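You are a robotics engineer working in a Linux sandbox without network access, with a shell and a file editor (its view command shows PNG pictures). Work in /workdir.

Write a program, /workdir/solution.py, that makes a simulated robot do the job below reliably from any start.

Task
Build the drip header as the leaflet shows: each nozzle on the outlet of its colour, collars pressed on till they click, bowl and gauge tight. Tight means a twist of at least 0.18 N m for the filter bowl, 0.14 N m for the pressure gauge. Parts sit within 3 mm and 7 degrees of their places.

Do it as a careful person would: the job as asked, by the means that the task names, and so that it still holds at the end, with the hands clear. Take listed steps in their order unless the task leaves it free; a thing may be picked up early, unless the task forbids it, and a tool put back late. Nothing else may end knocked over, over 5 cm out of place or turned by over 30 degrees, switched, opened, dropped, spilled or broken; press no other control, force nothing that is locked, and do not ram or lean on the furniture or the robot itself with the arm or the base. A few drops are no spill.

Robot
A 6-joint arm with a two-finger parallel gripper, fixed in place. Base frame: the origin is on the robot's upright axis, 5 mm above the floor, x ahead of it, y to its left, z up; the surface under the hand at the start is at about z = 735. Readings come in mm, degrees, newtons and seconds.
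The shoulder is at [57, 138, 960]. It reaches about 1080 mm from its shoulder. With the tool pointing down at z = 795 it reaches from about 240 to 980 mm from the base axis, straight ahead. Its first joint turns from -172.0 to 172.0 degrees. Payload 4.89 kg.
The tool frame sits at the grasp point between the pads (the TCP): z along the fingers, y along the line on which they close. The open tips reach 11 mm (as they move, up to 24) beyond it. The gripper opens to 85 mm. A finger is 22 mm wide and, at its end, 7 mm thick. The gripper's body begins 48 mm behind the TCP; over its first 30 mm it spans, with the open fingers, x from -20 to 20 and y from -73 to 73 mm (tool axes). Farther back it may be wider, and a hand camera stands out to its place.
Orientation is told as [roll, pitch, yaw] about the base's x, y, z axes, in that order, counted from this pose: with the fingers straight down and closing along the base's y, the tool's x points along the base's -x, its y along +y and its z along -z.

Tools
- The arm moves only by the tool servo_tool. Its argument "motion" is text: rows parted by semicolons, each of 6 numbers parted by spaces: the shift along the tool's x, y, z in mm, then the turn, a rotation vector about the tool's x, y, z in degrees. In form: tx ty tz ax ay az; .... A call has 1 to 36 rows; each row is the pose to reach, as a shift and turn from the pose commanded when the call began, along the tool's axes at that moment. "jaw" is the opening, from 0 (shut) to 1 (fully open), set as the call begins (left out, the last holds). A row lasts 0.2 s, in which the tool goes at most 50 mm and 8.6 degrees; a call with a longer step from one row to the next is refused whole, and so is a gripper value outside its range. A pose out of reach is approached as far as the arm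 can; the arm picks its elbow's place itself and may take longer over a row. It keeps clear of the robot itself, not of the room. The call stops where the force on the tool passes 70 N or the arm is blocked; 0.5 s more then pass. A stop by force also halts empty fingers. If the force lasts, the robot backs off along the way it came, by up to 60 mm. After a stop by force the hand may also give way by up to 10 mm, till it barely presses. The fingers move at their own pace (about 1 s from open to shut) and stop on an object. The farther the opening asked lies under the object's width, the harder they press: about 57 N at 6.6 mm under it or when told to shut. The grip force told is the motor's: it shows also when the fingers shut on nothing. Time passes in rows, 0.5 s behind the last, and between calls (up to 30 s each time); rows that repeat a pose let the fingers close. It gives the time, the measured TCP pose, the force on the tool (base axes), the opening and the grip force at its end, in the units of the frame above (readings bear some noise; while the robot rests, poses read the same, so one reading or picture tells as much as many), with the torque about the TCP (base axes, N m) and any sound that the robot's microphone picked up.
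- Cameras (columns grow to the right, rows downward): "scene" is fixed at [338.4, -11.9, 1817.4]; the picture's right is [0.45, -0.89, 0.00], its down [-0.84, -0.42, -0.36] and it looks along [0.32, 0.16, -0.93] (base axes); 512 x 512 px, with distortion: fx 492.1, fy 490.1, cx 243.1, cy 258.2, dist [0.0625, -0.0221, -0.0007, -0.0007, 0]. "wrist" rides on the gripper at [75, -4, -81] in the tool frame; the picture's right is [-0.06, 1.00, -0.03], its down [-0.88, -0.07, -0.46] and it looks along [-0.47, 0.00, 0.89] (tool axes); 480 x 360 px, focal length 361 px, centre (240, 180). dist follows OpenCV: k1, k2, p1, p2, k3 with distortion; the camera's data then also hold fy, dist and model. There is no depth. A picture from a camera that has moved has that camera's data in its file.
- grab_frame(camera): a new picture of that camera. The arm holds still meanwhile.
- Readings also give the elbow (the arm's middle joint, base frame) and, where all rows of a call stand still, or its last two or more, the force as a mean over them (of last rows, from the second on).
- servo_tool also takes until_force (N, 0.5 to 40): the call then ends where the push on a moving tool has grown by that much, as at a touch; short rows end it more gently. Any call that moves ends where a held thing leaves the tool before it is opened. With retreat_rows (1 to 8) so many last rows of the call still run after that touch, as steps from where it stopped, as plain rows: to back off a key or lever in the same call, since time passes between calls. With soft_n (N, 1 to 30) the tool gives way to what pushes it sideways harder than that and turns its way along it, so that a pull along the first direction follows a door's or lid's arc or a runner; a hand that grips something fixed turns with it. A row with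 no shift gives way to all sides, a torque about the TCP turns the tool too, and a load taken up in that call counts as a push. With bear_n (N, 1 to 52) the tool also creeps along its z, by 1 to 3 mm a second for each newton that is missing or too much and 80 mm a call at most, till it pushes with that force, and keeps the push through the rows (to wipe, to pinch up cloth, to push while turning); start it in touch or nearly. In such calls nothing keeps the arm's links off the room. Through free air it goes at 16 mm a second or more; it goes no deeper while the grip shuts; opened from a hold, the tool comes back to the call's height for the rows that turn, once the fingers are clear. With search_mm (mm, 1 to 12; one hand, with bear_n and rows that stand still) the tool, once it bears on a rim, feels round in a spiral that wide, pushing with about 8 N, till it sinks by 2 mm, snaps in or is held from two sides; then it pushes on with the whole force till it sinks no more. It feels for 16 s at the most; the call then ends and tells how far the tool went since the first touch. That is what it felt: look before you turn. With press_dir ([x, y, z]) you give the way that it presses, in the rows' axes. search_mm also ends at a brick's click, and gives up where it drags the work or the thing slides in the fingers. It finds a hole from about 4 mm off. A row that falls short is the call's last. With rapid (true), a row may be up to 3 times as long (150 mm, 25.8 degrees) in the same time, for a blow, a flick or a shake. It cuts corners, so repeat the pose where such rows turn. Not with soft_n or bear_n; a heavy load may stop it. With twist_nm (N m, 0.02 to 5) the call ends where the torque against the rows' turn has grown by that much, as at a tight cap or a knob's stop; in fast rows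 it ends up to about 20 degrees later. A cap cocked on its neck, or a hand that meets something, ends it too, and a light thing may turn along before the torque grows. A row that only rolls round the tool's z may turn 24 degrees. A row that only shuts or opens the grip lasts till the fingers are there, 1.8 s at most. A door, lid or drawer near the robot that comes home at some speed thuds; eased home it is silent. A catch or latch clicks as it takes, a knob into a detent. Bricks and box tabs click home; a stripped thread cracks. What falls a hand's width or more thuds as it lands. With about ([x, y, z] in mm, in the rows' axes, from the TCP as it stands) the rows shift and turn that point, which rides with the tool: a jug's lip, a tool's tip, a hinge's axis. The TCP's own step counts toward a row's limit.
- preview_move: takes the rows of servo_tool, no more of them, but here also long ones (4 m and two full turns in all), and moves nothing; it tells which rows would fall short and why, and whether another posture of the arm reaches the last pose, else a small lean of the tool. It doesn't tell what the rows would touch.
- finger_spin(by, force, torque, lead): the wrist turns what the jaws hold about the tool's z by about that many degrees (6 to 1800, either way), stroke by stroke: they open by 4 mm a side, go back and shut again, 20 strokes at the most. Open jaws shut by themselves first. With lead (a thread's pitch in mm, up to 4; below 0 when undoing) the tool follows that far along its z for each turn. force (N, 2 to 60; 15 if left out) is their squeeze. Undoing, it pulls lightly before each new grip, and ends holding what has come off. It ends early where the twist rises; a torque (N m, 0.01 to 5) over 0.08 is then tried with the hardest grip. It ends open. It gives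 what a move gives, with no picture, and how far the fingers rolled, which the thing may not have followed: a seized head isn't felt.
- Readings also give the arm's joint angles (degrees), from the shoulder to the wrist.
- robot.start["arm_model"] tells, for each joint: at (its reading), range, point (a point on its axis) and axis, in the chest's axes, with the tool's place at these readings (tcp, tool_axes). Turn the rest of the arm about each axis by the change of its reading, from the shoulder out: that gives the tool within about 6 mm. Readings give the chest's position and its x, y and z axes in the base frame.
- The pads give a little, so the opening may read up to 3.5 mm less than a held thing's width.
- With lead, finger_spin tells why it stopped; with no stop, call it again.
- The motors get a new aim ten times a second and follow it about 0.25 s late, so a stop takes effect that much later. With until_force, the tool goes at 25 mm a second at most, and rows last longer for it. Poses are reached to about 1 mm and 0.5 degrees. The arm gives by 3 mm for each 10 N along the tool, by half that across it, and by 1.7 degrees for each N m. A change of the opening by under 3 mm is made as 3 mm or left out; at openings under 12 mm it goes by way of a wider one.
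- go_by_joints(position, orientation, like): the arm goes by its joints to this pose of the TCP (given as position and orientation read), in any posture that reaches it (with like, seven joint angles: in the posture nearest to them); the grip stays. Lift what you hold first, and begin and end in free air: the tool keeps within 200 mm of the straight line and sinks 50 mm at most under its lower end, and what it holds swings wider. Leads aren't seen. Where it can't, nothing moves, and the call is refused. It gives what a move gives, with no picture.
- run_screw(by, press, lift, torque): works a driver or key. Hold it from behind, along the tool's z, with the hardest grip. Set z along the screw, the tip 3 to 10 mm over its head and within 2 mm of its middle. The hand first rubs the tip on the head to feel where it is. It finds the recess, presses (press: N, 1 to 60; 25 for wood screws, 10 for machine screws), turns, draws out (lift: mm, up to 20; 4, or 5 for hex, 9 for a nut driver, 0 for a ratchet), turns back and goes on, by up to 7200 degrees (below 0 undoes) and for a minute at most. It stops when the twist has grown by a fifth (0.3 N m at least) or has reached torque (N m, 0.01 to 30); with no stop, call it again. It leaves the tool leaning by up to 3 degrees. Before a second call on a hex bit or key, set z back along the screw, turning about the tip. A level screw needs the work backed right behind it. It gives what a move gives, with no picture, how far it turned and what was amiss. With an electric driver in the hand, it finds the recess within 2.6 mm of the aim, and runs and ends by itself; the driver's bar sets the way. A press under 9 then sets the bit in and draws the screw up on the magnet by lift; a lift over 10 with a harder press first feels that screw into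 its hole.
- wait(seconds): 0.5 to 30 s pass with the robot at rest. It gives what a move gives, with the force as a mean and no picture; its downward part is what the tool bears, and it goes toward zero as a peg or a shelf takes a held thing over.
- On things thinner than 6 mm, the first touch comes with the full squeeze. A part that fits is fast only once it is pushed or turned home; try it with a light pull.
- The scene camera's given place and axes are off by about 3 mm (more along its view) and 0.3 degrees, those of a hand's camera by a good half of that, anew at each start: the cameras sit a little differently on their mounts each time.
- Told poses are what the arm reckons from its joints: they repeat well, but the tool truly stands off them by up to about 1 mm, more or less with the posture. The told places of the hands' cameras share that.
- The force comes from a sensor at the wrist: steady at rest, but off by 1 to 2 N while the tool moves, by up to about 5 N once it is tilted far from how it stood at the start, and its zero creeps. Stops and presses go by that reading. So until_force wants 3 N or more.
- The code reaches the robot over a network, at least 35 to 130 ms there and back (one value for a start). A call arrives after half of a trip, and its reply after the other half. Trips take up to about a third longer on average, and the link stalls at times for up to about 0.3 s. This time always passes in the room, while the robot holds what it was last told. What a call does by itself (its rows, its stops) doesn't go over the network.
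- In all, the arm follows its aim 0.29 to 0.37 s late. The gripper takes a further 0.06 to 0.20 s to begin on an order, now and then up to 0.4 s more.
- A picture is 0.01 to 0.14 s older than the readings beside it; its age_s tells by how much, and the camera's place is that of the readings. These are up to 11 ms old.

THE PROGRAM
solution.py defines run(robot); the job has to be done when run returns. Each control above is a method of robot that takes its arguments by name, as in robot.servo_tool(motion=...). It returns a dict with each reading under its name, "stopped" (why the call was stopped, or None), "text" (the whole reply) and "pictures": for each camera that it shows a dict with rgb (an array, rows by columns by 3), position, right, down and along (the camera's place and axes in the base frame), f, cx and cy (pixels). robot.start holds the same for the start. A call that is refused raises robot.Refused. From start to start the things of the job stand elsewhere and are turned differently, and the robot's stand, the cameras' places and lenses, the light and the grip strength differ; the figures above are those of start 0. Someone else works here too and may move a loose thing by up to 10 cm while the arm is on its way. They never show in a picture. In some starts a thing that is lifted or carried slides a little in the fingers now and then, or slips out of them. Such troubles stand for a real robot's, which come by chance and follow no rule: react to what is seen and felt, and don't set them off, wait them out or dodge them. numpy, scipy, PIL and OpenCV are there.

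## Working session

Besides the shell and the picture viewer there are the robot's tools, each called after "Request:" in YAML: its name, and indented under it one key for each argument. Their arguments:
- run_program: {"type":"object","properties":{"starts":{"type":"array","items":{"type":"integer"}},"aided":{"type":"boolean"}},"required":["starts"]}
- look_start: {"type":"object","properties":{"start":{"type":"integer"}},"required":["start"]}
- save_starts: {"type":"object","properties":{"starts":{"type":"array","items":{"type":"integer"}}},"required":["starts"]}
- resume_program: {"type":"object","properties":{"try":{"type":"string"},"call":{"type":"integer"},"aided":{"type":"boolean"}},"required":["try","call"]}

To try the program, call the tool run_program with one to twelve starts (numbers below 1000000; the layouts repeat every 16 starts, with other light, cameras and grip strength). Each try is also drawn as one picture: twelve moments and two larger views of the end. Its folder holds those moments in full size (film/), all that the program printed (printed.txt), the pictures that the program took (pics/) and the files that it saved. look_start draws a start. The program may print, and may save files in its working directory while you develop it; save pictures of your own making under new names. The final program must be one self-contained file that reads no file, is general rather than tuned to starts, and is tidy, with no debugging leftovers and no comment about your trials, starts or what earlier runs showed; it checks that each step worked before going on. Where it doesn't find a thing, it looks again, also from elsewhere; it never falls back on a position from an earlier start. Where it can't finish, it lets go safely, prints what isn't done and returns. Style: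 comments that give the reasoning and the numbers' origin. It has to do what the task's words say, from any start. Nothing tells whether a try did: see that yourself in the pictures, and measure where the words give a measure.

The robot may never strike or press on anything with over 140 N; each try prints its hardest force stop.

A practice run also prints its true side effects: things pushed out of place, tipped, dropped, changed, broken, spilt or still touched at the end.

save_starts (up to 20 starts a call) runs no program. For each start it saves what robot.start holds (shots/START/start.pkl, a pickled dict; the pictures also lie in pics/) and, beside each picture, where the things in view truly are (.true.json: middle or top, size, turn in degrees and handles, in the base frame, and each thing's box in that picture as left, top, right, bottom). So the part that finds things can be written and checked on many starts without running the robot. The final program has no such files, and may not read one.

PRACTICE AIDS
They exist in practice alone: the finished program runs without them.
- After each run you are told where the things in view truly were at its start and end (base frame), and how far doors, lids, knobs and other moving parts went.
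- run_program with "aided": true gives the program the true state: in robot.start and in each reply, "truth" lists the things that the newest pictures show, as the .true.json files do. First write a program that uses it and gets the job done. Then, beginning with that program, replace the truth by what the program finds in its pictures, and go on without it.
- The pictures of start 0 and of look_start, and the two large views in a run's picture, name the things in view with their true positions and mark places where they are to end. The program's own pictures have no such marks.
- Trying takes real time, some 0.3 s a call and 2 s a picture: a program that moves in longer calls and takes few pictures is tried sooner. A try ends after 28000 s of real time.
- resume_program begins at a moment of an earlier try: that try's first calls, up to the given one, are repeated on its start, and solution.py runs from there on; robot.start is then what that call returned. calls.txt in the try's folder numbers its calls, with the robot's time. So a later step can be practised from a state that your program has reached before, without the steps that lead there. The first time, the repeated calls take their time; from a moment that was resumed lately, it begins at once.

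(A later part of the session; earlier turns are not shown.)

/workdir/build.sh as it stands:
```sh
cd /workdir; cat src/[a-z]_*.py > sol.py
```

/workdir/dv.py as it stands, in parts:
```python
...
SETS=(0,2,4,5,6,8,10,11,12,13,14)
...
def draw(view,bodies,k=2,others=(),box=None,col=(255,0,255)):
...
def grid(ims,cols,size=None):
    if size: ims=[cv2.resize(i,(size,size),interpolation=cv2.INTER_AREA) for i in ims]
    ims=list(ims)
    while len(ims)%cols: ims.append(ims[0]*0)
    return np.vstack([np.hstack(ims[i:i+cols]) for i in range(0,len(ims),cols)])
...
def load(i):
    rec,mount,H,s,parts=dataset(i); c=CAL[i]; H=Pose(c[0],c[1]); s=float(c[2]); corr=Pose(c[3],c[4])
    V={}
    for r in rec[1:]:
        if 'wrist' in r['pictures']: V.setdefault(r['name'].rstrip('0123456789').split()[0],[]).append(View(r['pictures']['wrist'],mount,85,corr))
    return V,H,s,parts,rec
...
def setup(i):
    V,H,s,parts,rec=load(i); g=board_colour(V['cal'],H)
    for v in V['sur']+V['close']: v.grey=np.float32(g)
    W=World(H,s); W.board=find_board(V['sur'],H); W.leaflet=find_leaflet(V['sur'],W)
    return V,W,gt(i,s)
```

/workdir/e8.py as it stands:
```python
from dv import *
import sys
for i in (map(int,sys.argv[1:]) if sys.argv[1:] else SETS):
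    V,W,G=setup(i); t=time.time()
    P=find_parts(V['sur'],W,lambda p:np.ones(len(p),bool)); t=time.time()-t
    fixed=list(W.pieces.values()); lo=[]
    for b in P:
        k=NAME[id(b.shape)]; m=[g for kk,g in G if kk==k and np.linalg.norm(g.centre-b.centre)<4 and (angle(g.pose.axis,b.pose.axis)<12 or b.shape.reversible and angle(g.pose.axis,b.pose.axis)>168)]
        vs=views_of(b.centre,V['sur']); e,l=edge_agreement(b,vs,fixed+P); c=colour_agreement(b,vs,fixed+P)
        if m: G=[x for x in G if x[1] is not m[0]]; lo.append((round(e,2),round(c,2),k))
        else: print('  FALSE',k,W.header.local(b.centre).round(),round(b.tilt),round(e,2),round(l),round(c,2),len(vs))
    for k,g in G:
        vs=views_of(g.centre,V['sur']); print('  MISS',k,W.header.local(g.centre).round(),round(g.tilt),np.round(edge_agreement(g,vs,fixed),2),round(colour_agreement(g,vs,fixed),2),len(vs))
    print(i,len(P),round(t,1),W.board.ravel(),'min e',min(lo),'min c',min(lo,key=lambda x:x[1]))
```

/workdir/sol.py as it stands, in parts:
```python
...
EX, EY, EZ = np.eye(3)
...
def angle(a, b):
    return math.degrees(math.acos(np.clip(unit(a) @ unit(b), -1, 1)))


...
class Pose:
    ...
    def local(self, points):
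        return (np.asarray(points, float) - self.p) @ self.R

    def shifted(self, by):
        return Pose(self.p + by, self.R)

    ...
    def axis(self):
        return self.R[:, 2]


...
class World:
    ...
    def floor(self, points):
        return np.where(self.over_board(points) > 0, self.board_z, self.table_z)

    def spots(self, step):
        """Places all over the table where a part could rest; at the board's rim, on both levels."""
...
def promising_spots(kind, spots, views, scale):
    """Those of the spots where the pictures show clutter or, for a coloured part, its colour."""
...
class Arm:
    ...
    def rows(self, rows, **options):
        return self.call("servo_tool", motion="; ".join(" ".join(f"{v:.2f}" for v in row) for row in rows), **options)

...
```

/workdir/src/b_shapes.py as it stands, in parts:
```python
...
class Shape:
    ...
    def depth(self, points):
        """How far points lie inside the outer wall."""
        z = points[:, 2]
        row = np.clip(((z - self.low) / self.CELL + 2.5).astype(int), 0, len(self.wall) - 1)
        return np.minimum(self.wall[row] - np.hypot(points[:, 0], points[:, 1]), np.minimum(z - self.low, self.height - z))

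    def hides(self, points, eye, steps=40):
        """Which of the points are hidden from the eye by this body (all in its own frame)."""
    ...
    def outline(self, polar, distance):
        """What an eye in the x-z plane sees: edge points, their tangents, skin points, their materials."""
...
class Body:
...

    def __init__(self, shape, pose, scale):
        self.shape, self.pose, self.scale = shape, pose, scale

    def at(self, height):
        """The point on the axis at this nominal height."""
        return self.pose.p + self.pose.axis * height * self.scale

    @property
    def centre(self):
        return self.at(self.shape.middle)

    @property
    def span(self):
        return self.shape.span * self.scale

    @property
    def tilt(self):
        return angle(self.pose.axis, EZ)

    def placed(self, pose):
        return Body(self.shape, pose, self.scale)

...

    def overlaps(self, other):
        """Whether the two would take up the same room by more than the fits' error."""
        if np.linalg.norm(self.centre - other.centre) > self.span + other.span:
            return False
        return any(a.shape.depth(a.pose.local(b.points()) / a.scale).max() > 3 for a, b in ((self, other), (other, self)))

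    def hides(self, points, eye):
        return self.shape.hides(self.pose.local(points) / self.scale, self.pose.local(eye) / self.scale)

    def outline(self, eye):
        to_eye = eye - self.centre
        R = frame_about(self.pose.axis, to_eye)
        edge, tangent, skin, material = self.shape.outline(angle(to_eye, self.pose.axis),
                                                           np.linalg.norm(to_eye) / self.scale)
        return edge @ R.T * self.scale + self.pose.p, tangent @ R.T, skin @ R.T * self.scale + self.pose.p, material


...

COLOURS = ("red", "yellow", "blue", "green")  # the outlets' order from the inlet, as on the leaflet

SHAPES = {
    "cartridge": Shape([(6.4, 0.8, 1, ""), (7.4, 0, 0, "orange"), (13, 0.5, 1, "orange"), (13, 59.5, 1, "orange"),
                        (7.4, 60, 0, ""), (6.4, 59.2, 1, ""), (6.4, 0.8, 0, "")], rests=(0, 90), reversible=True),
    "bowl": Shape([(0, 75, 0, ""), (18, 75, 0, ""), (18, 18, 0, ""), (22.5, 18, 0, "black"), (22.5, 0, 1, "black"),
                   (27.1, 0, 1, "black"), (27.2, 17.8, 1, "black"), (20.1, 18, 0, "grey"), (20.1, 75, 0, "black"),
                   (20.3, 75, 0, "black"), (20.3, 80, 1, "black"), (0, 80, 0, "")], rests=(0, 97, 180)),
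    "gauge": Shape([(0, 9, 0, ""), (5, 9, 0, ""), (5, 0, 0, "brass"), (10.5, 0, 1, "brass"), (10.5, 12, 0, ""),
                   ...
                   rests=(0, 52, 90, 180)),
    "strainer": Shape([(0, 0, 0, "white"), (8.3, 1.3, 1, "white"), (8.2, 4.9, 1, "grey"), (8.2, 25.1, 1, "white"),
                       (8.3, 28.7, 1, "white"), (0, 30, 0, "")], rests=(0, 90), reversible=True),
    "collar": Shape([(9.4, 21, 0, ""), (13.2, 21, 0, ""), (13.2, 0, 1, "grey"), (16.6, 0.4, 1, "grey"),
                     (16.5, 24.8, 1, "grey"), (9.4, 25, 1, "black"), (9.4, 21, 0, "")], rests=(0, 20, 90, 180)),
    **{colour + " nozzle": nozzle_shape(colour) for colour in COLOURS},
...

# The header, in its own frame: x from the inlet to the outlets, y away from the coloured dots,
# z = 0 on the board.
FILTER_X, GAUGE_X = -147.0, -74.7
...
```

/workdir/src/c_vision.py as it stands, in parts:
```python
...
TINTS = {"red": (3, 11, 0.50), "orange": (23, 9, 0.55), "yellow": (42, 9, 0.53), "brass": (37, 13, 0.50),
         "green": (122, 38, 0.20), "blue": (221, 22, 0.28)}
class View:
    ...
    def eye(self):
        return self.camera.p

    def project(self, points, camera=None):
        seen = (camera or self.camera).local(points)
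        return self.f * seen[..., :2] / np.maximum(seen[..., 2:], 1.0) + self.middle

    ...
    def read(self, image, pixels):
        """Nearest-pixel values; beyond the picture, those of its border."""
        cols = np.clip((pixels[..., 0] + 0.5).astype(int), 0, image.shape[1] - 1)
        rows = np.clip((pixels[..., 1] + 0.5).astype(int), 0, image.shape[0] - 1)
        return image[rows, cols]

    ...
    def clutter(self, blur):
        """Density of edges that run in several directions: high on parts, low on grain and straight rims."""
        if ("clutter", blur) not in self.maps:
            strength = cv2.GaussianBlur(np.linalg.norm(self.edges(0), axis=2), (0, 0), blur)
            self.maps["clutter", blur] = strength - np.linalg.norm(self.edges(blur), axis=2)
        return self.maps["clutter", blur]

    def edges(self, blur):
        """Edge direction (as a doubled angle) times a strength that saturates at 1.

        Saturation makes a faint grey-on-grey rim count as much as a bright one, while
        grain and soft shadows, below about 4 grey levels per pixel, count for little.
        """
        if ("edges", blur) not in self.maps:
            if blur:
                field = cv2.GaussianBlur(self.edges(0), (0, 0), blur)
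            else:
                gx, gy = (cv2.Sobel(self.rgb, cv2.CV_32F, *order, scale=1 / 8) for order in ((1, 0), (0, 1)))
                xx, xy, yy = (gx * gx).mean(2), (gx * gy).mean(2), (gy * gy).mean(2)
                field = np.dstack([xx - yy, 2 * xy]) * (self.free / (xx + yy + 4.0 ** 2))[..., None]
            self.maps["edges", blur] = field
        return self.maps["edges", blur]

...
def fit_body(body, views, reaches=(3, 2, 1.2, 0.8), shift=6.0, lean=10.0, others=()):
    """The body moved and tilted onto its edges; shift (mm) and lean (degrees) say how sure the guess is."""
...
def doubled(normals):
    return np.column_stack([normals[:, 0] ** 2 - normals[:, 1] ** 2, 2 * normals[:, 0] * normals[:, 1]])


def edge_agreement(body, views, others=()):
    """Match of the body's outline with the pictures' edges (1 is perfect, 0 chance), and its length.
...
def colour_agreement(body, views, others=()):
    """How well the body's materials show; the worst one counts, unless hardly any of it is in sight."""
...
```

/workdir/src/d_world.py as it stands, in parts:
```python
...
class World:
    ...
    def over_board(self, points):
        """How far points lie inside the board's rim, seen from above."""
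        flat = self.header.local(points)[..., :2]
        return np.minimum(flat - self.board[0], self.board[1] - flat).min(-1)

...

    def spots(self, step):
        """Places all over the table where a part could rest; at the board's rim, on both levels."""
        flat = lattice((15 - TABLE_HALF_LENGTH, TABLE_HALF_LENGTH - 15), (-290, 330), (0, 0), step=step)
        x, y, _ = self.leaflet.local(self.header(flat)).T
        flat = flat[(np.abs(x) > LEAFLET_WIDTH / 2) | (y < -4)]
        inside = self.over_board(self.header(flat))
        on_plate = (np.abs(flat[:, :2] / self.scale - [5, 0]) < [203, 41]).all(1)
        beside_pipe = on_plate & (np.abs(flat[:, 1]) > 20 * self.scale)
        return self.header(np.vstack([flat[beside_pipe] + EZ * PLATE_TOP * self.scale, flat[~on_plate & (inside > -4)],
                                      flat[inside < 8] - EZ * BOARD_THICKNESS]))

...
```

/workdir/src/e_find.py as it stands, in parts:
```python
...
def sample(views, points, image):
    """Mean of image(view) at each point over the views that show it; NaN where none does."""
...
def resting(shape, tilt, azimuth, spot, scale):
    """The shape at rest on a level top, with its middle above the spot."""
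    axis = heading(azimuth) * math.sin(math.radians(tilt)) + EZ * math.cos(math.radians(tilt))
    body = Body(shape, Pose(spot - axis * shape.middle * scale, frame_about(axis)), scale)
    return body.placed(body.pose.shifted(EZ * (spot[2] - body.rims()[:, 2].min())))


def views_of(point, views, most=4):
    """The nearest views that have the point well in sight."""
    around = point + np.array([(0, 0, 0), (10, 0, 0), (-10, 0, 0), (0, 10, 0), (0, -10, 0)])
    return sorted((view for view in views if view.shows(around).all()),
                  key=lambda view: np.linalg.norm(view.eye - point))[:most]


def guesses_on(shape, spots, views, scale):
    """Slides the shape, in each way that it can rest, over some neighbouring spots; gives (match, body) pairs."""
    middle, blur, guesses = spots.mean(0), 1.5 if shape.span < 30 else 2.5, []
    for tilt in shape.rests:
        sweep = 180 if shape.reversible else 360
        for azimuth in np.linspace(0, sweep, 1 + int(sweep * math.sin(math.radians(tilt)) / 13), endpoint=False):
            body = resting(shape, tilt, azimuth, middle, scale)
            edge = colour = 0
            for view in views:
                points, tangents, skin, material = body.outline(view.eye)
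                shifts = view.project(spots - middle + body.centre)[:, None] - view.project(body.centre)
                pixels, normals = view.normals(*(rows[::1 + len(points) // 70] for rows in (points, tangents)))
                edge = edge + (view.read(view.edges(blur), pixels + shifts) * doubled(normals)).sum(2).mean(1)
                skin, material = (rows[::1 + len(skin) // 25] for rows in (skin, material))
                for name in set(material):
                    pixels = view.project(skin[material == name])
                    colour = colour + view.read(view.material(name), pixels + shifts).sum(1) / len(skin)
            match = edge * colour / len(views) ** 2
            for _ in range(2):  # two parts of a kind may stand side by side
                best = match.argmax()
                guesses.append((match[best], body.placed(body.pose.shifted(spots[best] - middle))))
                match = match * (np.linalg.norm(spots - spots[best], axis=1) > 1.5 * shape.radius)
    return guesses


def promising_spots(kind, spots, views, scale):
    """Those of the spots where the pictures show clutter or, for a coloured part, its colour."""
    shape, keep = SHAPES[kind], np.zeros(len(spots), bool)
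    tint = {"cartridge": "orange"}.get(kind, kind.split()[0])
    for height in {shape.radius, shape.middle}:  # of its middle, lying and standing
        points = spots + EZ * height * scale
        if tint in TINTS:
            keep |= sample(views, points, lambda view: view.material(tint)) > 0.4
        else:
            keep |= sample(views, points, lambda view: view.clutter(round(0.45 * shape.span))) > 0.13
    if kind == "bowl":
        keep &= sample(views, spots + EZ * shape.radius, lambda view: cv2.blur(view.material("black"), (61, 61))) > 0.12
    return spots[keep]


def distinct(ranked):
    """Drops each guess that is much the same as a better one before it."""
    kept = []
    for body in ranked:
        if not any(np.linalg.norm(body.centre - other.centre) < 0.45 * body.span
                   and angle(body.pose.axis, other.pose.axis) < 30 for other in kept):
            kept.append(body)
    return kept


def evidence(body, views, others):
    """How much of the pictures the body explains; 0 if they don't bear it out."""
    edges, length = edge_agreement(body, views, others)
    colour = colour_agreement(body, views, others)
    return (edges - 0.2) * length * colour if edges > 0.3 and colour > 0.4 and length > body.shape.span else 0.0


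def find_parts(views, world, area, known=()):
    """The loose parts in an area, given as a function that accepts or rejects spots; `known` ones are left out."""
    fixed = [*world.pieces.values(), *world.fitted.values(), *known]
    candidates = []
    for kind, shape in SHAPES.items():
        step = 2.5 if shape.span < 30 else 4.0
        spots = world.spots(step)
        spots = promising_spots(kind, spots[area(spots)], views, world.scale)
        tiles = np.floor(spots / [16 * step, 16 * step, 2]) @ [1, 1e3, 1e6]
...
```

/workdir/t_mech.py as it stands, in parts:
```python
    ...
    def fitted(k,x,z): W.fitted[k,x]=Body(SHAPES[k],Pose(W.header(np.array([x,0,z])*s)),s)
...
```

```bash
cd /workdir && cat > e9.py <<'E'
from dv import *
ims=[]
for i in (2,12):
    V,W,G=setup(i); print(i,np.median([np.median(cv2.Sobel(v.rgb,cv2.CV_32F,1,0,scale=1/8)**2) for v in V['sur']]))
    for k in ('bowl','gauge','strainer','collar'):
        step=2.5 if SHAPES[k].span<30 else 4
        sp=W.header.local(promising_spots(k,W.spots(step),V['sur'],W.scale))
        im=np.zeros((310,600,3),np.uint8)
        for p in sp: cv2.circle(im,(int(p[0]/2+300),int(165-p[1]/2)),1,(200,200,200),-1)
        for kk,g in G:
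            p=W.header.local(g.centre); cv2.circle(im,(int(p[0]/2+300),int(165-p[1]/2)),2,(0,0,255) if kk==k else (255,100,0),-1)
        cv2.putText(im,k,(3,14),0,.5,(0,255,0)); ims.append(im)
cv2.imwrite('v/a.png',grid(ims,2)[::1,::1])
for i in SETS:
    V,H,s,parts,rec=load(i); print(i,np.round(np.median([np.median(np.linalg.norm(v.edges(0),axis=2)[v.free>0]) for v in V['sur']]),3),end='; ')
E
python3 e9.py
```

```text
2 0.43798712
12 0.6121756
0 0.061; 2 0.099; 4 0.078; 5 0.049; 6 0.067; 8 0.058; 10 0.067; 11 0.13; 12 0.143; 13 0.063; 14 0.068; 
```

View /workdir/v/a.png

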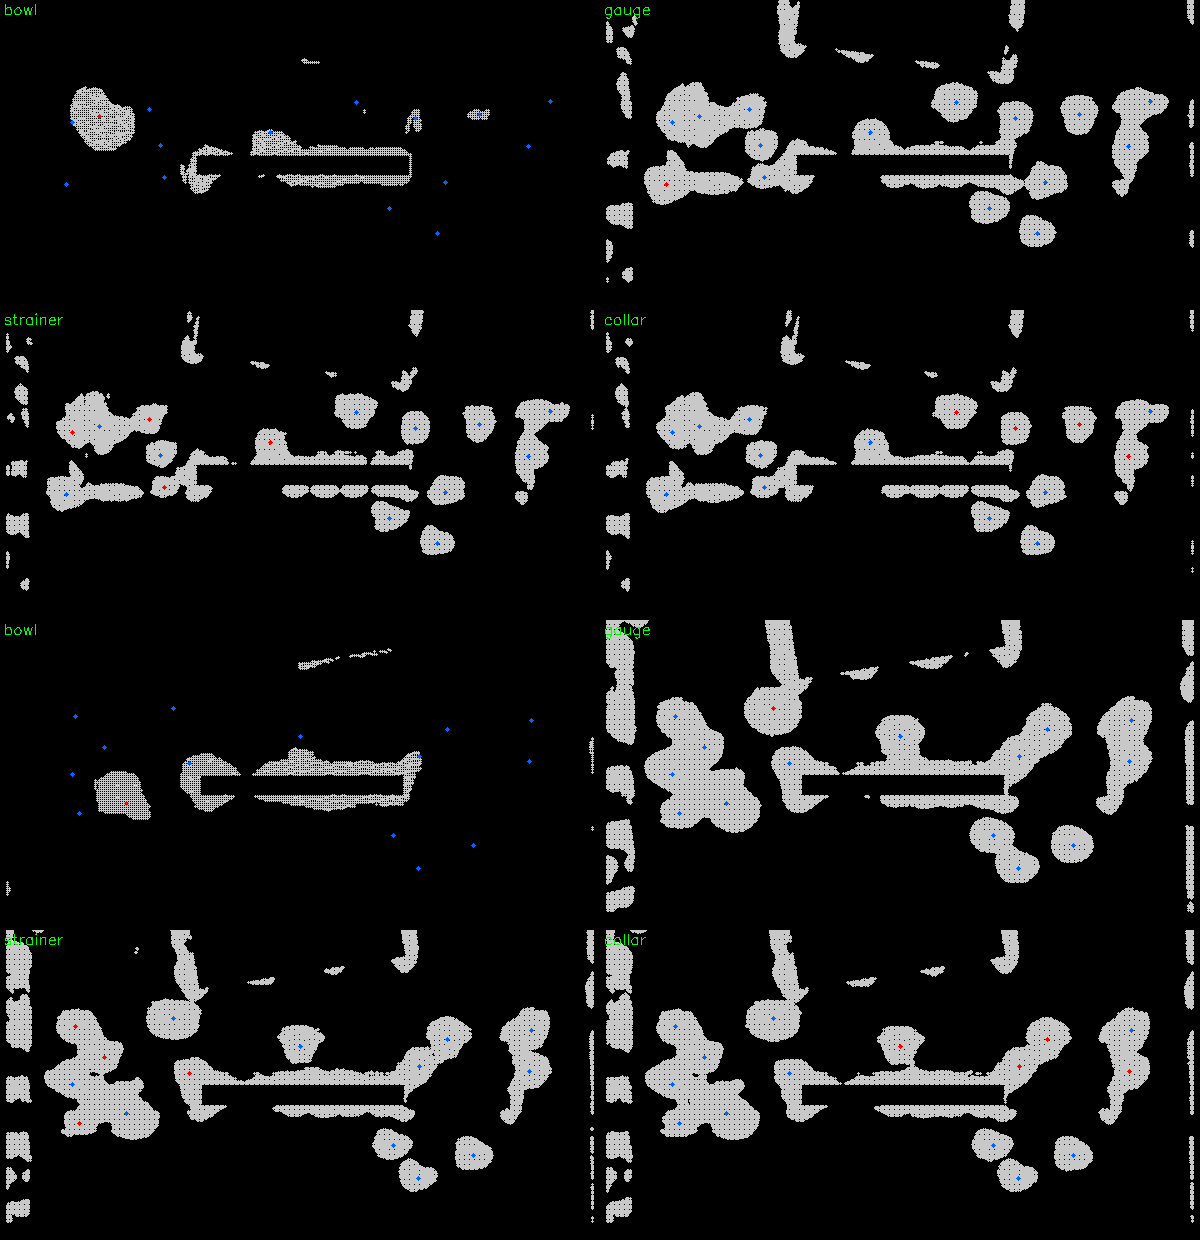

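```bash
cd /workdir && python3 - <<'E'
p='src/c_vision.py'; s=open(p).read()
s=s.replace('''        Saturation makes a faint grey-on-grey rim count as much as a bright one, while
        grain and soft shadows, below about 4 grey levels per pixel, count for little.
''','''        Saturation makes a faint grey-on-grey rim count as much as a bright one, while soft
        shadows (some 3 grey levels per pixel) and the picture's grain count for little.
''')
s=s.replace('''                field = np.dstack([xx - yy, 2 * xy]) * (self.free / (xx + yy + 4.0 ** 2))[..., None]
''','''                faint = 3.0 ** 2 + 7 * np.median(xx + yy)
                field = np.dstack([xx - yy, 2 * xy]) * (self.free / (xx + yy + faint))[..., None]
''')
open(p,'w').write(s)
p='src/b_shapes.py'; s=open(p).read()
s=s.replace('''
# The header, in its own frame''','''KIT = {kind: 4 if kind in ("strainer", "collar") else 1 for kind in SHAPES}
KIND_OF = {shape: kind for kind, shape in SHAPES.items()}

# The header, in its own frame''')
s=s.replace('''    @property
    def span(self):''','''    @property
    def kind(self):
        return KIND_OF[self.shape]

    @property
    def span(self):''')
open(p,'w').write(s)
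p='src/e_find.py'; s=open(p).read()
s=s[:s.index('def guesses_on')]+'''def promising_spots(kind, spots, views, scale):
    """Those of the spots where the pictures show clutter or, for a coloured part, its colour."""
    shape, keep = SHAPES[kind], np.zeros(len(spots), bool)
    tint = {"cartridge": "orange"}.get(kind, kind.split()[0])
    for height in (shape.radius, shape.middle):  # of its middle, lying and standing
        points = spots + EZ * height * scale
        if tint in TINTS:
            keep |= sample(views, points, lambda view: view.material(tint)) > 0.4
        else:
            keep |= sample(views, points, lambda view: view.clutter(round(0.45 * shape.span))) > 0.12
    if kind == "bowl":
        keep &= sample(views, spots + EZ * shape.radius, lambda view: cv2.blur(view.material("black"), (61, 61))) > 0.12
    return spots[keep]


def slide_over(shape, tilts, spots, views, scale):
    """Tries the shape at these tilts, in all headings, on some neighbouring spots; gives (match, body) pairs."""
    middle, blur, guesses = spots.mean(0), 1.5 if shape.span < 30 else 2.5, []
    sweep = 180 if shape.reversible else 360

    def patches(image, pixels, shifts):
        return cv2.remap(image, (pixels + shifts[:, None]).astype(np.float32), None, cv2.INTER_LINEAR)

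    for tilt in tilts:
        for azimuth in np.linspace(0, sweep, 1 + int(sweep * math.sin(math.radians(tilt)) / 13), endpoint=False):
            body = resting(shape, tilt, azimuth, middle, scale)
            edge = colour = 0
            for view in views:
                points, tangents, skin, material = body.outline(view.eye)
                shifts = view.project(spots - middle + body.centre) - view.project(body.centre)
                pixels, normals = view.normals(*(rows[::1 + len(points) // 70] for rows in (points, tangents)))
                seen = patches(view.edges(blur), pixels, shifts).reshape(len(spots), -1)
                edge = edge + seen @ doubled(normals).ravel() / len(pixels)
                skin, material = (rows[::1 + len(skin) // 25] for rows in (skin, material))
                for name in set(material):
                    colour = colour + patches(view.material(name), view.project(skin[material == name]), shifts).sum(1) / len(skin)
            match = edge * colour / len(views) ** 2
            for _ in range(2):  # two parts of a kind may stand side by side
                best = match.argmax()
                guesses.append((match[best], body.placed(body.pose.shifted(spots[best] - middle))))
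                match = match * (np.linalg.norm(spots - spots[best], axis=1) > 1.5 * shape.radius)
    return guesses


def guesses_for(kind, tilts, views, world, area, taken):
    """Rough poses for one kind of part, best first, without near repeats."""
    shape = SHAPES[kind]
    step = 2.5 if shape.span < 30 else 4.0
    spots = world.spots(step)
    spots = promising_spots(kind, spots[area(spots)], views, world.scale)
    for body in taken:
        spots = spots[np.linalg.norm((spots - body.centre)[:, :2], axis=1) > (body.shape.radius + shape.radius) / 2]
    tiles = np.floor(spots / [20 * step, 20 * step, 2]) @ [1, 1e3, 1e6]
    guesses, kept = [], []
    for tile in np.unique(tiles):
        group = spots[tiles == tile]
        near = views_of(group.mean(0) + EZ * shape.radius, views, 3)
        if near:
            guesses += [guess for guess in slide_over(shape, tilts, group, near, world.scale) if guess[0] > 0.1]
    for _, body in sorted(guesses, key=lambda guess: -guess[0]):
        if not any(np.linalg.norm(body.centre - other.centre) < 0.3 * body.span
                   and angle(body.pose.axis, other.pose.axis) < 15 for other in kept):
            kept.append(body)
    return kept


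FAIR_MATCH, GOOD_MATCH = 0.36, 0.55  # of edges; real parts reach 0.45 to 0.85, print and clutter about 0.3


def evidence(body, views, others, least=FAIR_MATCH):
    """How much of the pictures the body explains; 0 if they don't bear it out."""
    edges, length = edge_agreement(body, views, others)
    if edges < least or length < 2 * body.shape.span:
        return 0.0
    colour = colour_agreement(body, views, others)
    return (edges - 0.3) * length * colour if colour > 0.4 else 0.0


def find_parts(views, world, area, known=()):
    """The parts of the kit that rest in an area (a test on spots), apart from fitted and `known` ones."""
    fixed = [*world.fitted.values(), *known]
    header, parts, candidates = list(world.pieces.values()), [], []

    def missing(kind):
        return KIT[kind] > sum(body.kind == kind for body in fixed + parts)

    for upright in (True, False):  # most parts stand, and a standing part needs no search of headings
        for kind in filter(missing, SHAPES):
            tilts = [tilt for tilt in SHAPES[kind].rests if (tilt < 30) == upright]
            for guess in guesses_for(kind, tilts, views, world, area, [*known, *parts])[:10 * KIT[kind]]:
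                near = views_of(guess.centre, views)
                if near and not any(guess.overlaps(other) for other in header + fixed + parts):
                    body = fit_body(guess, near, shift=4.0, lean=12.0)
                    candidates.append((evidence(body, near, header + fixed), body, near))
        for worth, body, near in sorted(candidates, key=lambda candidate: -candidate[0]):
            others = header + fixed + parts
            if worth and missing(body.kind) and not any(body.overlaps(other) for other in others) \\
                    and evidence(body, near, others, GOOD_MATCH if upright else FAIR_MATCH):
                parts.append(body)
    return parts
'''
open(p,'w').write(s)
E
sh build.sh; python3 e8.py | sed 's/np.float..//g' | cut -c1-150
```

```text
  FALSE strainer [-412.   20.   16.] 2 0.71 99 0.97 3
  MISS strainer [-362.  165.   -0.] 89 [ 0.5 99. ] 0.5 2
0 15 9.2 [-427.  -49.  434.  146.] min e (0.52, (0.98), 'bowl') min c (0.67, (0.88), 'strainer')
2 15 11.9 [-440.  -46.  448.  139.] min e (0.46, (0.93), 'bowl') min c (0.59, (0.77), 'gauge')
  FALSE collar [157. 136.   5.] 26 0.86 123 1.0 1
  FALSE strainer [-394.  130.   16.] 3 0.64 99 0.93 2
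  MISS strainer [-34.  64.  15.] 2 [ 0.64 99.  ] 0.87 4
  MISS gauge [-257.  172.   13.] 90 [  0.31 123.  ] 1.0 2
  MISS collar [156. 126.  13.] 0 [  0.7 132. ] 1.0 2
4 14 11.4 [-427.  -46.  435.  138.] min e (0.57, (0.94), 'bowl') min c (0.68, (0.84), 'red nozzle')
  MISS bowl [-332.  168.   21.] 106 [  0.64 269.67] 0.93 3
5 14 5.5 [-436.  -48.  443.  142.] min e (0.64, (0.98), 'green nozzle') min c (0.7, (0.44), 'strainer')
6 15 6.4 [-439.  -50.  446.  149.] min e (0.58, (0.96), 'bowl') min c (0.65, (0.88), 'strainer')
  FALSE strainer [-406.  -10.   15.] 4 0.78 98 0.98 3
  FALSE strainer [-265.  128.   16.] 5 0.6 95 0.87 4
  MISS strainer [-335.  172.   -1.] 91 [ 0.44 99.  ] 0.65 3
  MISS strainer [-234.  -73.   -1.] 89 [ 0.39 98.25] 0.97 4
8 15 8.1 [-443.  -49.  450.  146.] min e (0.47, (0.96), 'bowl') min c (0.6, (0.87), 'strainer')
  FALSE collar [462.   3.   5.] 18 0.72 136 1.0 3
  FALSE strainer [-332.    8.   14.] 2 0.73 99 0.93 4
  MISS strainer [-292.  166.   -0.] 90 [ 0.42 99.  ] 0.54 3
  MISS collar [460.   0.   3.] 0 [  0.73 145.67] 0.92 3
10 15 6.7 [-413.  -48.  420.  145.] min e (0.59, (0.85), 'strainer') min c (0.59, (0.85), 'strainer')
  FALSE strainer [-234.   68.   16.] 2 0.67 99 0.96 4
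  MISS strainer [-325.  172.    0.] 90 [ 0.47 99.  ] 0.66 2
11 15 7.7 [-438.  -48.  445.  146.] min e (0.51, (0.9), 'bowl') min c (0.7, (0.87), 'yellow nozzle')
  MISS gauge [-253.  152.    8.] 52 [  0.3  139.25] 0.67 4
12 14 12.8 [-414.  -46.  420.  137.] min e (0.53, (0.95), 'yellow nozzle') min c (0.72, (0.42), 'strainer')
13 15 5.6 [-438.  -49.  445.  147.] min e (0.53, (0.97), 'bowl') min c (0.67, (0.9), 'strainer')
14 15 5.9 [-432.  -47.  439.  141.] min e (0.61, (0.93), 'bowl') min c (0.74, (0.89), 'red nozzle')
```

```bash
cd /workdir && python3 - <<'E'
p='src/b_shapes.py'; s=open(p).read()
a=s.index('    def overlaps'); b=s.index('    def hides(self, points, eye):\n        return')
s=s[:a]+'''    def overlaps(self, other):
        """Whether the two would take up the same room by more than the fits' error."""
        if np.linalg.norm(self.centre - other.centre) > self.span + other.span:
            return False
        return any(a.shape.depth(a.pose.local([*b.points(), b.centre]) / a.scale).max() > 3
                   for a, b in ((self, other), (other, self)))

'''+s[b:]
open(p,'w').write(s)
E
sh build.sh; cat > e9.py <<'E'
from dv import *
ims=[]
for i,k in ((5,'bowl'),(4,'gauge'),(12,'gauge'),(8,'strainer')):
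    V,W,G=setup(i); g=[b for kk,b in G if kk==k and b.tilt>30][0]; vs=views_of(g.centre,V['sur'])
    gs=guesses_for(k,[t for t in SHAPES[k].rests if t>30],V['sur'],W,lambda p:np.ones(len(p),bool),[])
    print(i,k,len(gs),[(j,round(np.linalg.norm(b.centre-g.centre)),round(angle(b.pose.axis,g.pose.axis))) for j,b in enumerate(gs) if np.linalg.norm(b.centre-g.centre)<15][:8])
    for v in (vs*2)[:4]: ims.append(draw(v,[g],4,box=(g.centre,g.span*1.5)))
cv2.imwrite('v/a.png',grid(ims,8,200))
E
python3 e9.py
```

```text
5 bowl 10 [(0, 5, 9)]
4 gauge 50 [(0, 11, 90), (1, 3, 12), (12, 3, 14), (22, 4, 74), (23, 5, 65), (26, 3, 63), (27, 6, 69), (39, 8, 38)]
12 gauge 19 [(1, 2, 1)]
8 strainer 153 [(1, 1, 3), (116, 5, 23), (130, 5, 28)]
```

View /workdir/v/a.png

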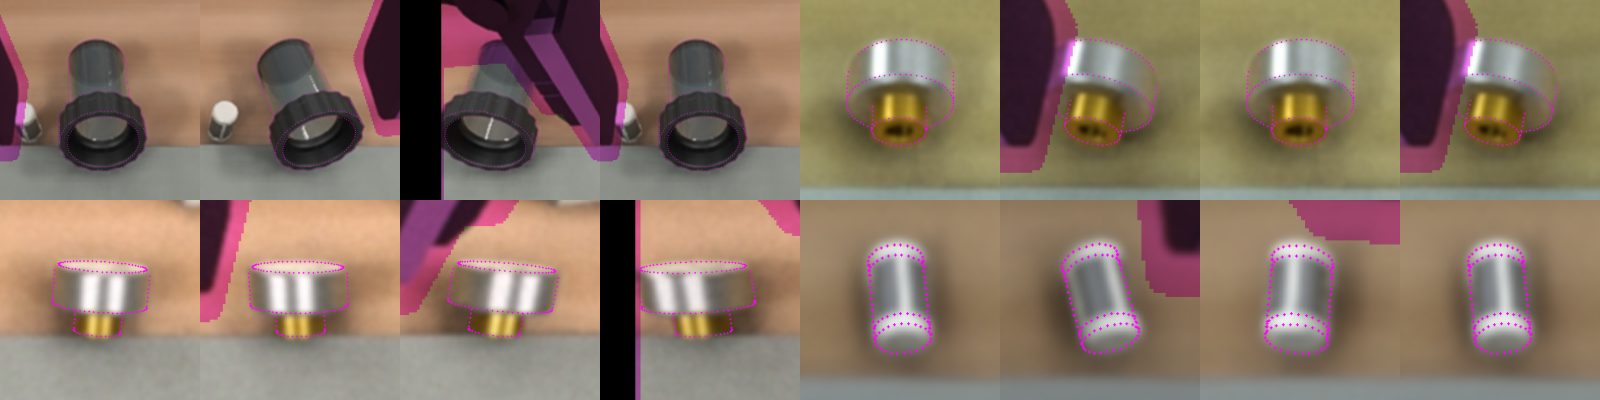

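```bash
cd /workdir && python3 - <<'E'
p='src/e_find.py'; s=open(p).read()
s=s.replace("body = fit_body(guess, near, shift=4.0, lean=12.0)","body = fit_body(guess, near, (guess.span / 8, guess.span / 11, 2, 1.2, 0.8), shift=4.0, lean=12.0)")
s=s.replace("FAIR_MATCH, GOOD_MATCH = 0.36","FAIR_MATCH, GOOD_MATCH = 0.22").replace("(edges - 0.3) * length","(edges - 0.2) * length")
open(p,'w').write(s)
E
sh build.sh; cat > e10.py <<'E'
from dv import *
import sys,sol
for k in KIT: KIT[k]+=3
T={};F={}
for i in SETS:
    V,W,G=setup(i); fixed=list(W.pieces.values()); B=[g for _,g in G]
    P=find_parts(V['sur'],W,lambda p:np.ones(len(p),bool))
    for k,g in G:
        for tag in ('sur','close'):
            vs=views_of(g.centre,V[tag],4 if tag=='sur' else 2); T.setdefault((k.split()[-1],g.tilt>30,tag),[]).append((edge_agreement(g,vs,fixed+B)[0],colour_agreement(g,vs,fixed+B)))
    for b in P:
        m=[g for kk,g in G if kk==b.kind and np.linalg.norm(g.centre-b.centre)<4 and (angle(g.pose.axis,b.pose.axis)<12 or b.shape.reversible and angle(g.pose.axis,b.pose.axis)>168)]
        vs=views_of(b.centre,V['sur']); e,l=edge_agreement(b,vs,fixed+P); c=colour_agreement(b,vs,fixed+P)
        if m: G=[x for x in G if x[1] is not m[0]]
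        elif e>.27: print(i,'F',b.kind,W.header.local(b.centre).round(),round(b.tilt),round(e,2),round(l),round(c,2),len(vs))
    for k,g in G: print(i,'MISS',k,W.header.local(g.centre).round(),round(g.tilt))
for k in sorted(T): print(k,np.min(T[k],0),np.median(T[k],0))
E
python3 e10.py | sed 's/np.float..//g' | cut -c1-150
```

```text
0 F strainer [-423.  -47.   19.] 10 0.35 99 0.51 1
4 F collar [157. 136.   5.] 26 0.86 123 1.0 1
4 F gauge [-258.  165.    3.] 171 0.34 130 0.91 2
4 F strainer [-406.  -33.   14.] 4 0.35 98 0.5 3
4 MISS gauge [-257.  172.   13.] 90
4 MISS collar [156. 126.  13.] 0
5 F collar [ 47. -37.  27.] 22 0.27 139 1.0 1
6 F collar [178. -25.  26.] 93 0.28 147 0.96 4
6 F strainer [-417.  -35.    7.] 2 0.32 98 0.63 4
8 F collar [178. -25.  30.] 93 0.27 147 0.95 4
8 F strainer [-421.  -35.   10.] 3 0.29 87 0.72 4
8 F strainer [-337.  -35.    8.] 7 0.28 87 0.74 4
10 F collar [462.   3.   5.] 18 0.72 136 1.0 3
10 F strainer [-315.  -34.    8.] 5 0.4 98 0.65 4
10 F collar [177. -25.  22.] 92 0.29 148 0.96 4
10 F strainer [-393.  -34.    8.] 5 0.28 100 0.68 4
10 MISS collar [460.   0.   3.] 0
11 F strainer [-415.  -35.   13.] 1 0.31 99 0.9 3
12 F strainer [-315.  -33.   10.] 4 0.34 71 0.42 4
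13 F collar [180. -25.  24.] 87 0.31 142 0.96 4
13 F strainer [-333.  -35.    8.] 6 0.28 87 0.62 4
('bowl', False, 'close') [0.69 1.  ] [0.69 1.  ]
('bowl', False, 'sur') [0.59 0.95] [0.59 0.95]
('bowl', True, 'close') [0.48 0.92] [0.53 0.95]
('bowl', True, 'sur') [0.47 0.91] [0.58 0.95]
('cartridge', False, 'close') [0.81 0.96] [0.84 1.  ]
('cartridge', False, 'sur') [0.79 0.95] [0.86 0.97]
('cartridge', True, 'close') [0.62 1.  ] [0.62 1.  ]
('cartridge', True, 'sur') [0.65 1.  ] [0.65 1.  ]
('collar', False, 'close') [0.59 0.88] [0.69 1.  ]
('collar', False, 'sur') [0.59 0.92] [0.71 1.  ]
('gauge', False, 'close') [0.61 0.96] [0.67 0.98]
('gauge', False, 'sur') [0.61 0.97] [0.68 0.99]
('gauge', True, 'close') [0.42 0.74] [0.5  0.81]
('gauge', True, 'sur') [0.3  0.67] [0.31 0.75]
('nozzle', False, 'close') [0.54 0.87] [0.71 0.99]
('nozzle', False, 'sur') [0.53 0.84] [0.67 0.97]
('nozzle', True, 'close') [0.57 0.93] [0.69 0.97]
('nozzle', True, 'sur') [0.55 0.91] [0.66 0.94]
('strainer', False, 'close') [0.59 0.07] [0.69 0.94]
('strainer', False, 'sur') [0.54 0.42] [0.66 0.91]
('strainer', True, 'close') [0.48 0.71] [0.51 0.88]
('strainer', True, 'sur') [0.39 0.5 ] [0.44 0.65]
```

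```bash
cd /workdir && python3 - <<'E'
p='src/e_find.py'; s=open(p).read()
s=s[:s.index('FAIR_MATCH')]+'''# Least match of edges. Real parts reach 0.45 to 0.85, print and clutter about 0.3. Bright steel mirrors the
# table and loses some of its outline, so gauge and strainer get by with less.
FAIR_MATCH = {kind: {"gauge": 0.26, "strainer": 0.35}.get(kind, 0.4) for kind in SHAPES}
GOOD_MATCH = 0.55


def evidence(body, views, others, least=0.0):
    """How much of the pictures the body explains; 0 if they don't bear it out."""
    edges, length = edge_agreement(body, views, others)
    if edges < max(least, FAIR_MATCH[body.kind]) or length < 2 * body.shape.span:
        return 0.0
    colour = colour_agreement(body, views, others)
    return (edges - 0.2) * length * min(colour, 0.8) if colour > 0.4 else 0.0


def find_parts(views, world, area, known=()):
    """The parts that rest in an area (a test on spots), apart from fitted and `known` ones; clearest first."""
    fixed = [*world.pieces.values(), *world.fitted.values(), *known]
    kinds = [kind for kind in SHAPES if KIT[kind] > sum(body.kind == kind for body in world.fitted.values())]
    parts, candidates = [], []
    for upright in (True, False):  # most parts stand, and a standing part needs no search of headings
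        for kind in kinds:
            tilts = [tilt for tilt in SHAPES[kind].rests if (tilt < 30) == upright]
            for guess in guesses_for(kind, tilts, views, world, area, [*known, *parts])[:12 * KIT[kind]]:
                near = views_of(guess.centre, views)
                if near and not any(guess.overlaps(other) for other in fixed + parts):
                    body = fit_body(guess, near, (guess.span / 8, guess.span / 11, 2, 1.2, 0.8), shift=4.0, lean=12.0)
                    candidates.append((evidence(body, near, fixed) * world.likelihood(body), body, near))
        for worth, body, near in sorted(candidates, key=lambda candidate: -candidate[0]):
            if worth and not any(body.overlaps(other) for other in fixed + parts) \\
                    and evidence(body, near, fixed + parts, GOOD_MATCH * upright):
                parts.append(body)
    return parts
'''
open(p,'w').write(s)
p='src/d_world.py'; s=open(p).read()
s=s.replace('''    def spots(self, step):''','''    def likelihood(self, body):
        """1 for a pose in which the part can rest by itself; less for one that floats, sinks in or leans on nothing."""
        rims = body.rims()
        gap = (rims[:, 2] - self.floor(rims)).min()
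        astride = np.ptp(self.over_board(rims) > 0)
        natural = min(abs(body.tilt - tilt) for tilt in body.shape.rests if tilt != RIM_TILT) < 6
        return (1.0 if natural or astride else 0.7) * (1.0 if abs(gap) < 3 else 0.7)

    def spots(self, step):''').replace("np.ptp(self.over_board(rims) > 0)","len(set(self.floor(rims))) > 1")
open(p,'w').write(s)
p='src/b_shapes.py'; s=open(p).read()
s=s.replace('rests=(0, 20, 90, 180)','rests=(0, RIM_TILT, 90, 180)').replace('''COLOURS = ("red"''','''RIM_TILT = 20  # of a collar that stands half on the board
COLOURS = ("red"''').replace('(8.2, 4.9, 1, "grey")','(8.2, 4.9, 1, "")')
open(p,'w').write(s)
E
sh build.sh; cat > e10.py <<'E'
from dv import *
import sys,sol
err=[]
for i in SETS:
    V,W,G=setup(i); fixed=list(W.pieces.values()); B=[g for _,g in G]; t=time.time()
    def cmp(P,G,tag,vv):
        for b in P:
            m=[g for kk,g in G if kk==b.kind and np.linalg.norm(g.centre-b.centre)<4 and (angle(g.pose.axis,b.pose.axis)<12 or b.shape.reversible and angle(g.pose.axis,b.pose.axis)>168)]
            vs=views_of(b.centre,vv); e,l=edge_agreement(b,vs,fixed+P); c=colour_agreement(b,vs,fixed+P)
            if m:
                G=[x for x in G if x[1] is not m[0]]; a=angle(m[0].pose.axis,b.pose.axis)
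                if tag!='sur' and len(vs)>1: err.append([*(b.centre-m[0].centre),min(a,180-a)])
            else: print(i,tag,'F',b.kind,W.header.local(b.centre).round(),round(b.tilt),round(e,2),round(l),round(c,2),len(vs))
        return G
    for k,g in cmp(find_parts(V['sur'],W,lambda p:np.ones(len(p),bool)),G,'sur',V['sur']): print(i,'sur MISS',k,W.header.local(g.centre).round(),round(g.tilt))
    t1=time.time()
    for j,(k,g) in enumerate(G):
        vv=views_of(g.centre,V['close'],9); vv.sort(key=lambda v:np.linalg.norm(v.project(g.centre)-v.middle)); vv=vv[:2]
        if any(x[1] is g for x in cmp(find_parts(vv,W,lambda p:np.linalg.norm((p-g.centre)[:,:2],axis=1)<70),G,'close',vv)): print(i,'close MISS',k,W.header.local(g.centre).round(),round(g.tilt))
    print(i,round(t1-t),round(time.time()-t1))
print(np.percentile(np.abs(err),[50,90,99,100],axis=0))
E
python3 e10.py | sed 's/np.float..//g' | cut -c1-150
```

```text
0 close F strainer [-390.  -38.   18.] 7 0.35 99 0.8 2
0 close MISS bowl [-299.  -12.   25.] 98
0 20 22
2 18 18
4 sur F strainer [-406.  -33.   14.] 4 0.35 98 0.76 3
4 sur F gauge [-258.  165.    3.] 171 0.34 130 0.91 2
4 sur MISS gauge [-257.  172.   13.] 90
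4 18 19
5 close F collar [414.  25.  18.] 15 0.41 128 1.0 2
5 close MISS bowl [-332.  168.   21.] 106
5 17 21
6 close F strainer [-402.  -37.   13.] 7 0.4 99 0.76 2
6 close F strainer [-402.  -37.   14.] 7 0.37 98 0.75 2
6 20 21
8 close F gauge [219. 157.  10.] 53 0.31 122 0.56 2
8 19 19
10 sur F strainer [-315.  -34.    8.] 5 0.4 98 0.7 4
10 17 18
11 18 18
12 close F collar [292. 108.  12.] 15 0.52 135 1.0 2
12 19 18
13 17 20
14 close F collar [416. -24.  14.] 18 0.43 135 1.0 2
14 19 20
[[ 0.09  0.09  0.18  0.32]
 [ 0.34  0.28  0.53  1.8 ]
 [ 1.22  1.42  0.93  6.87]
 [ 2.66  3.25  1.49 10.26]]
```

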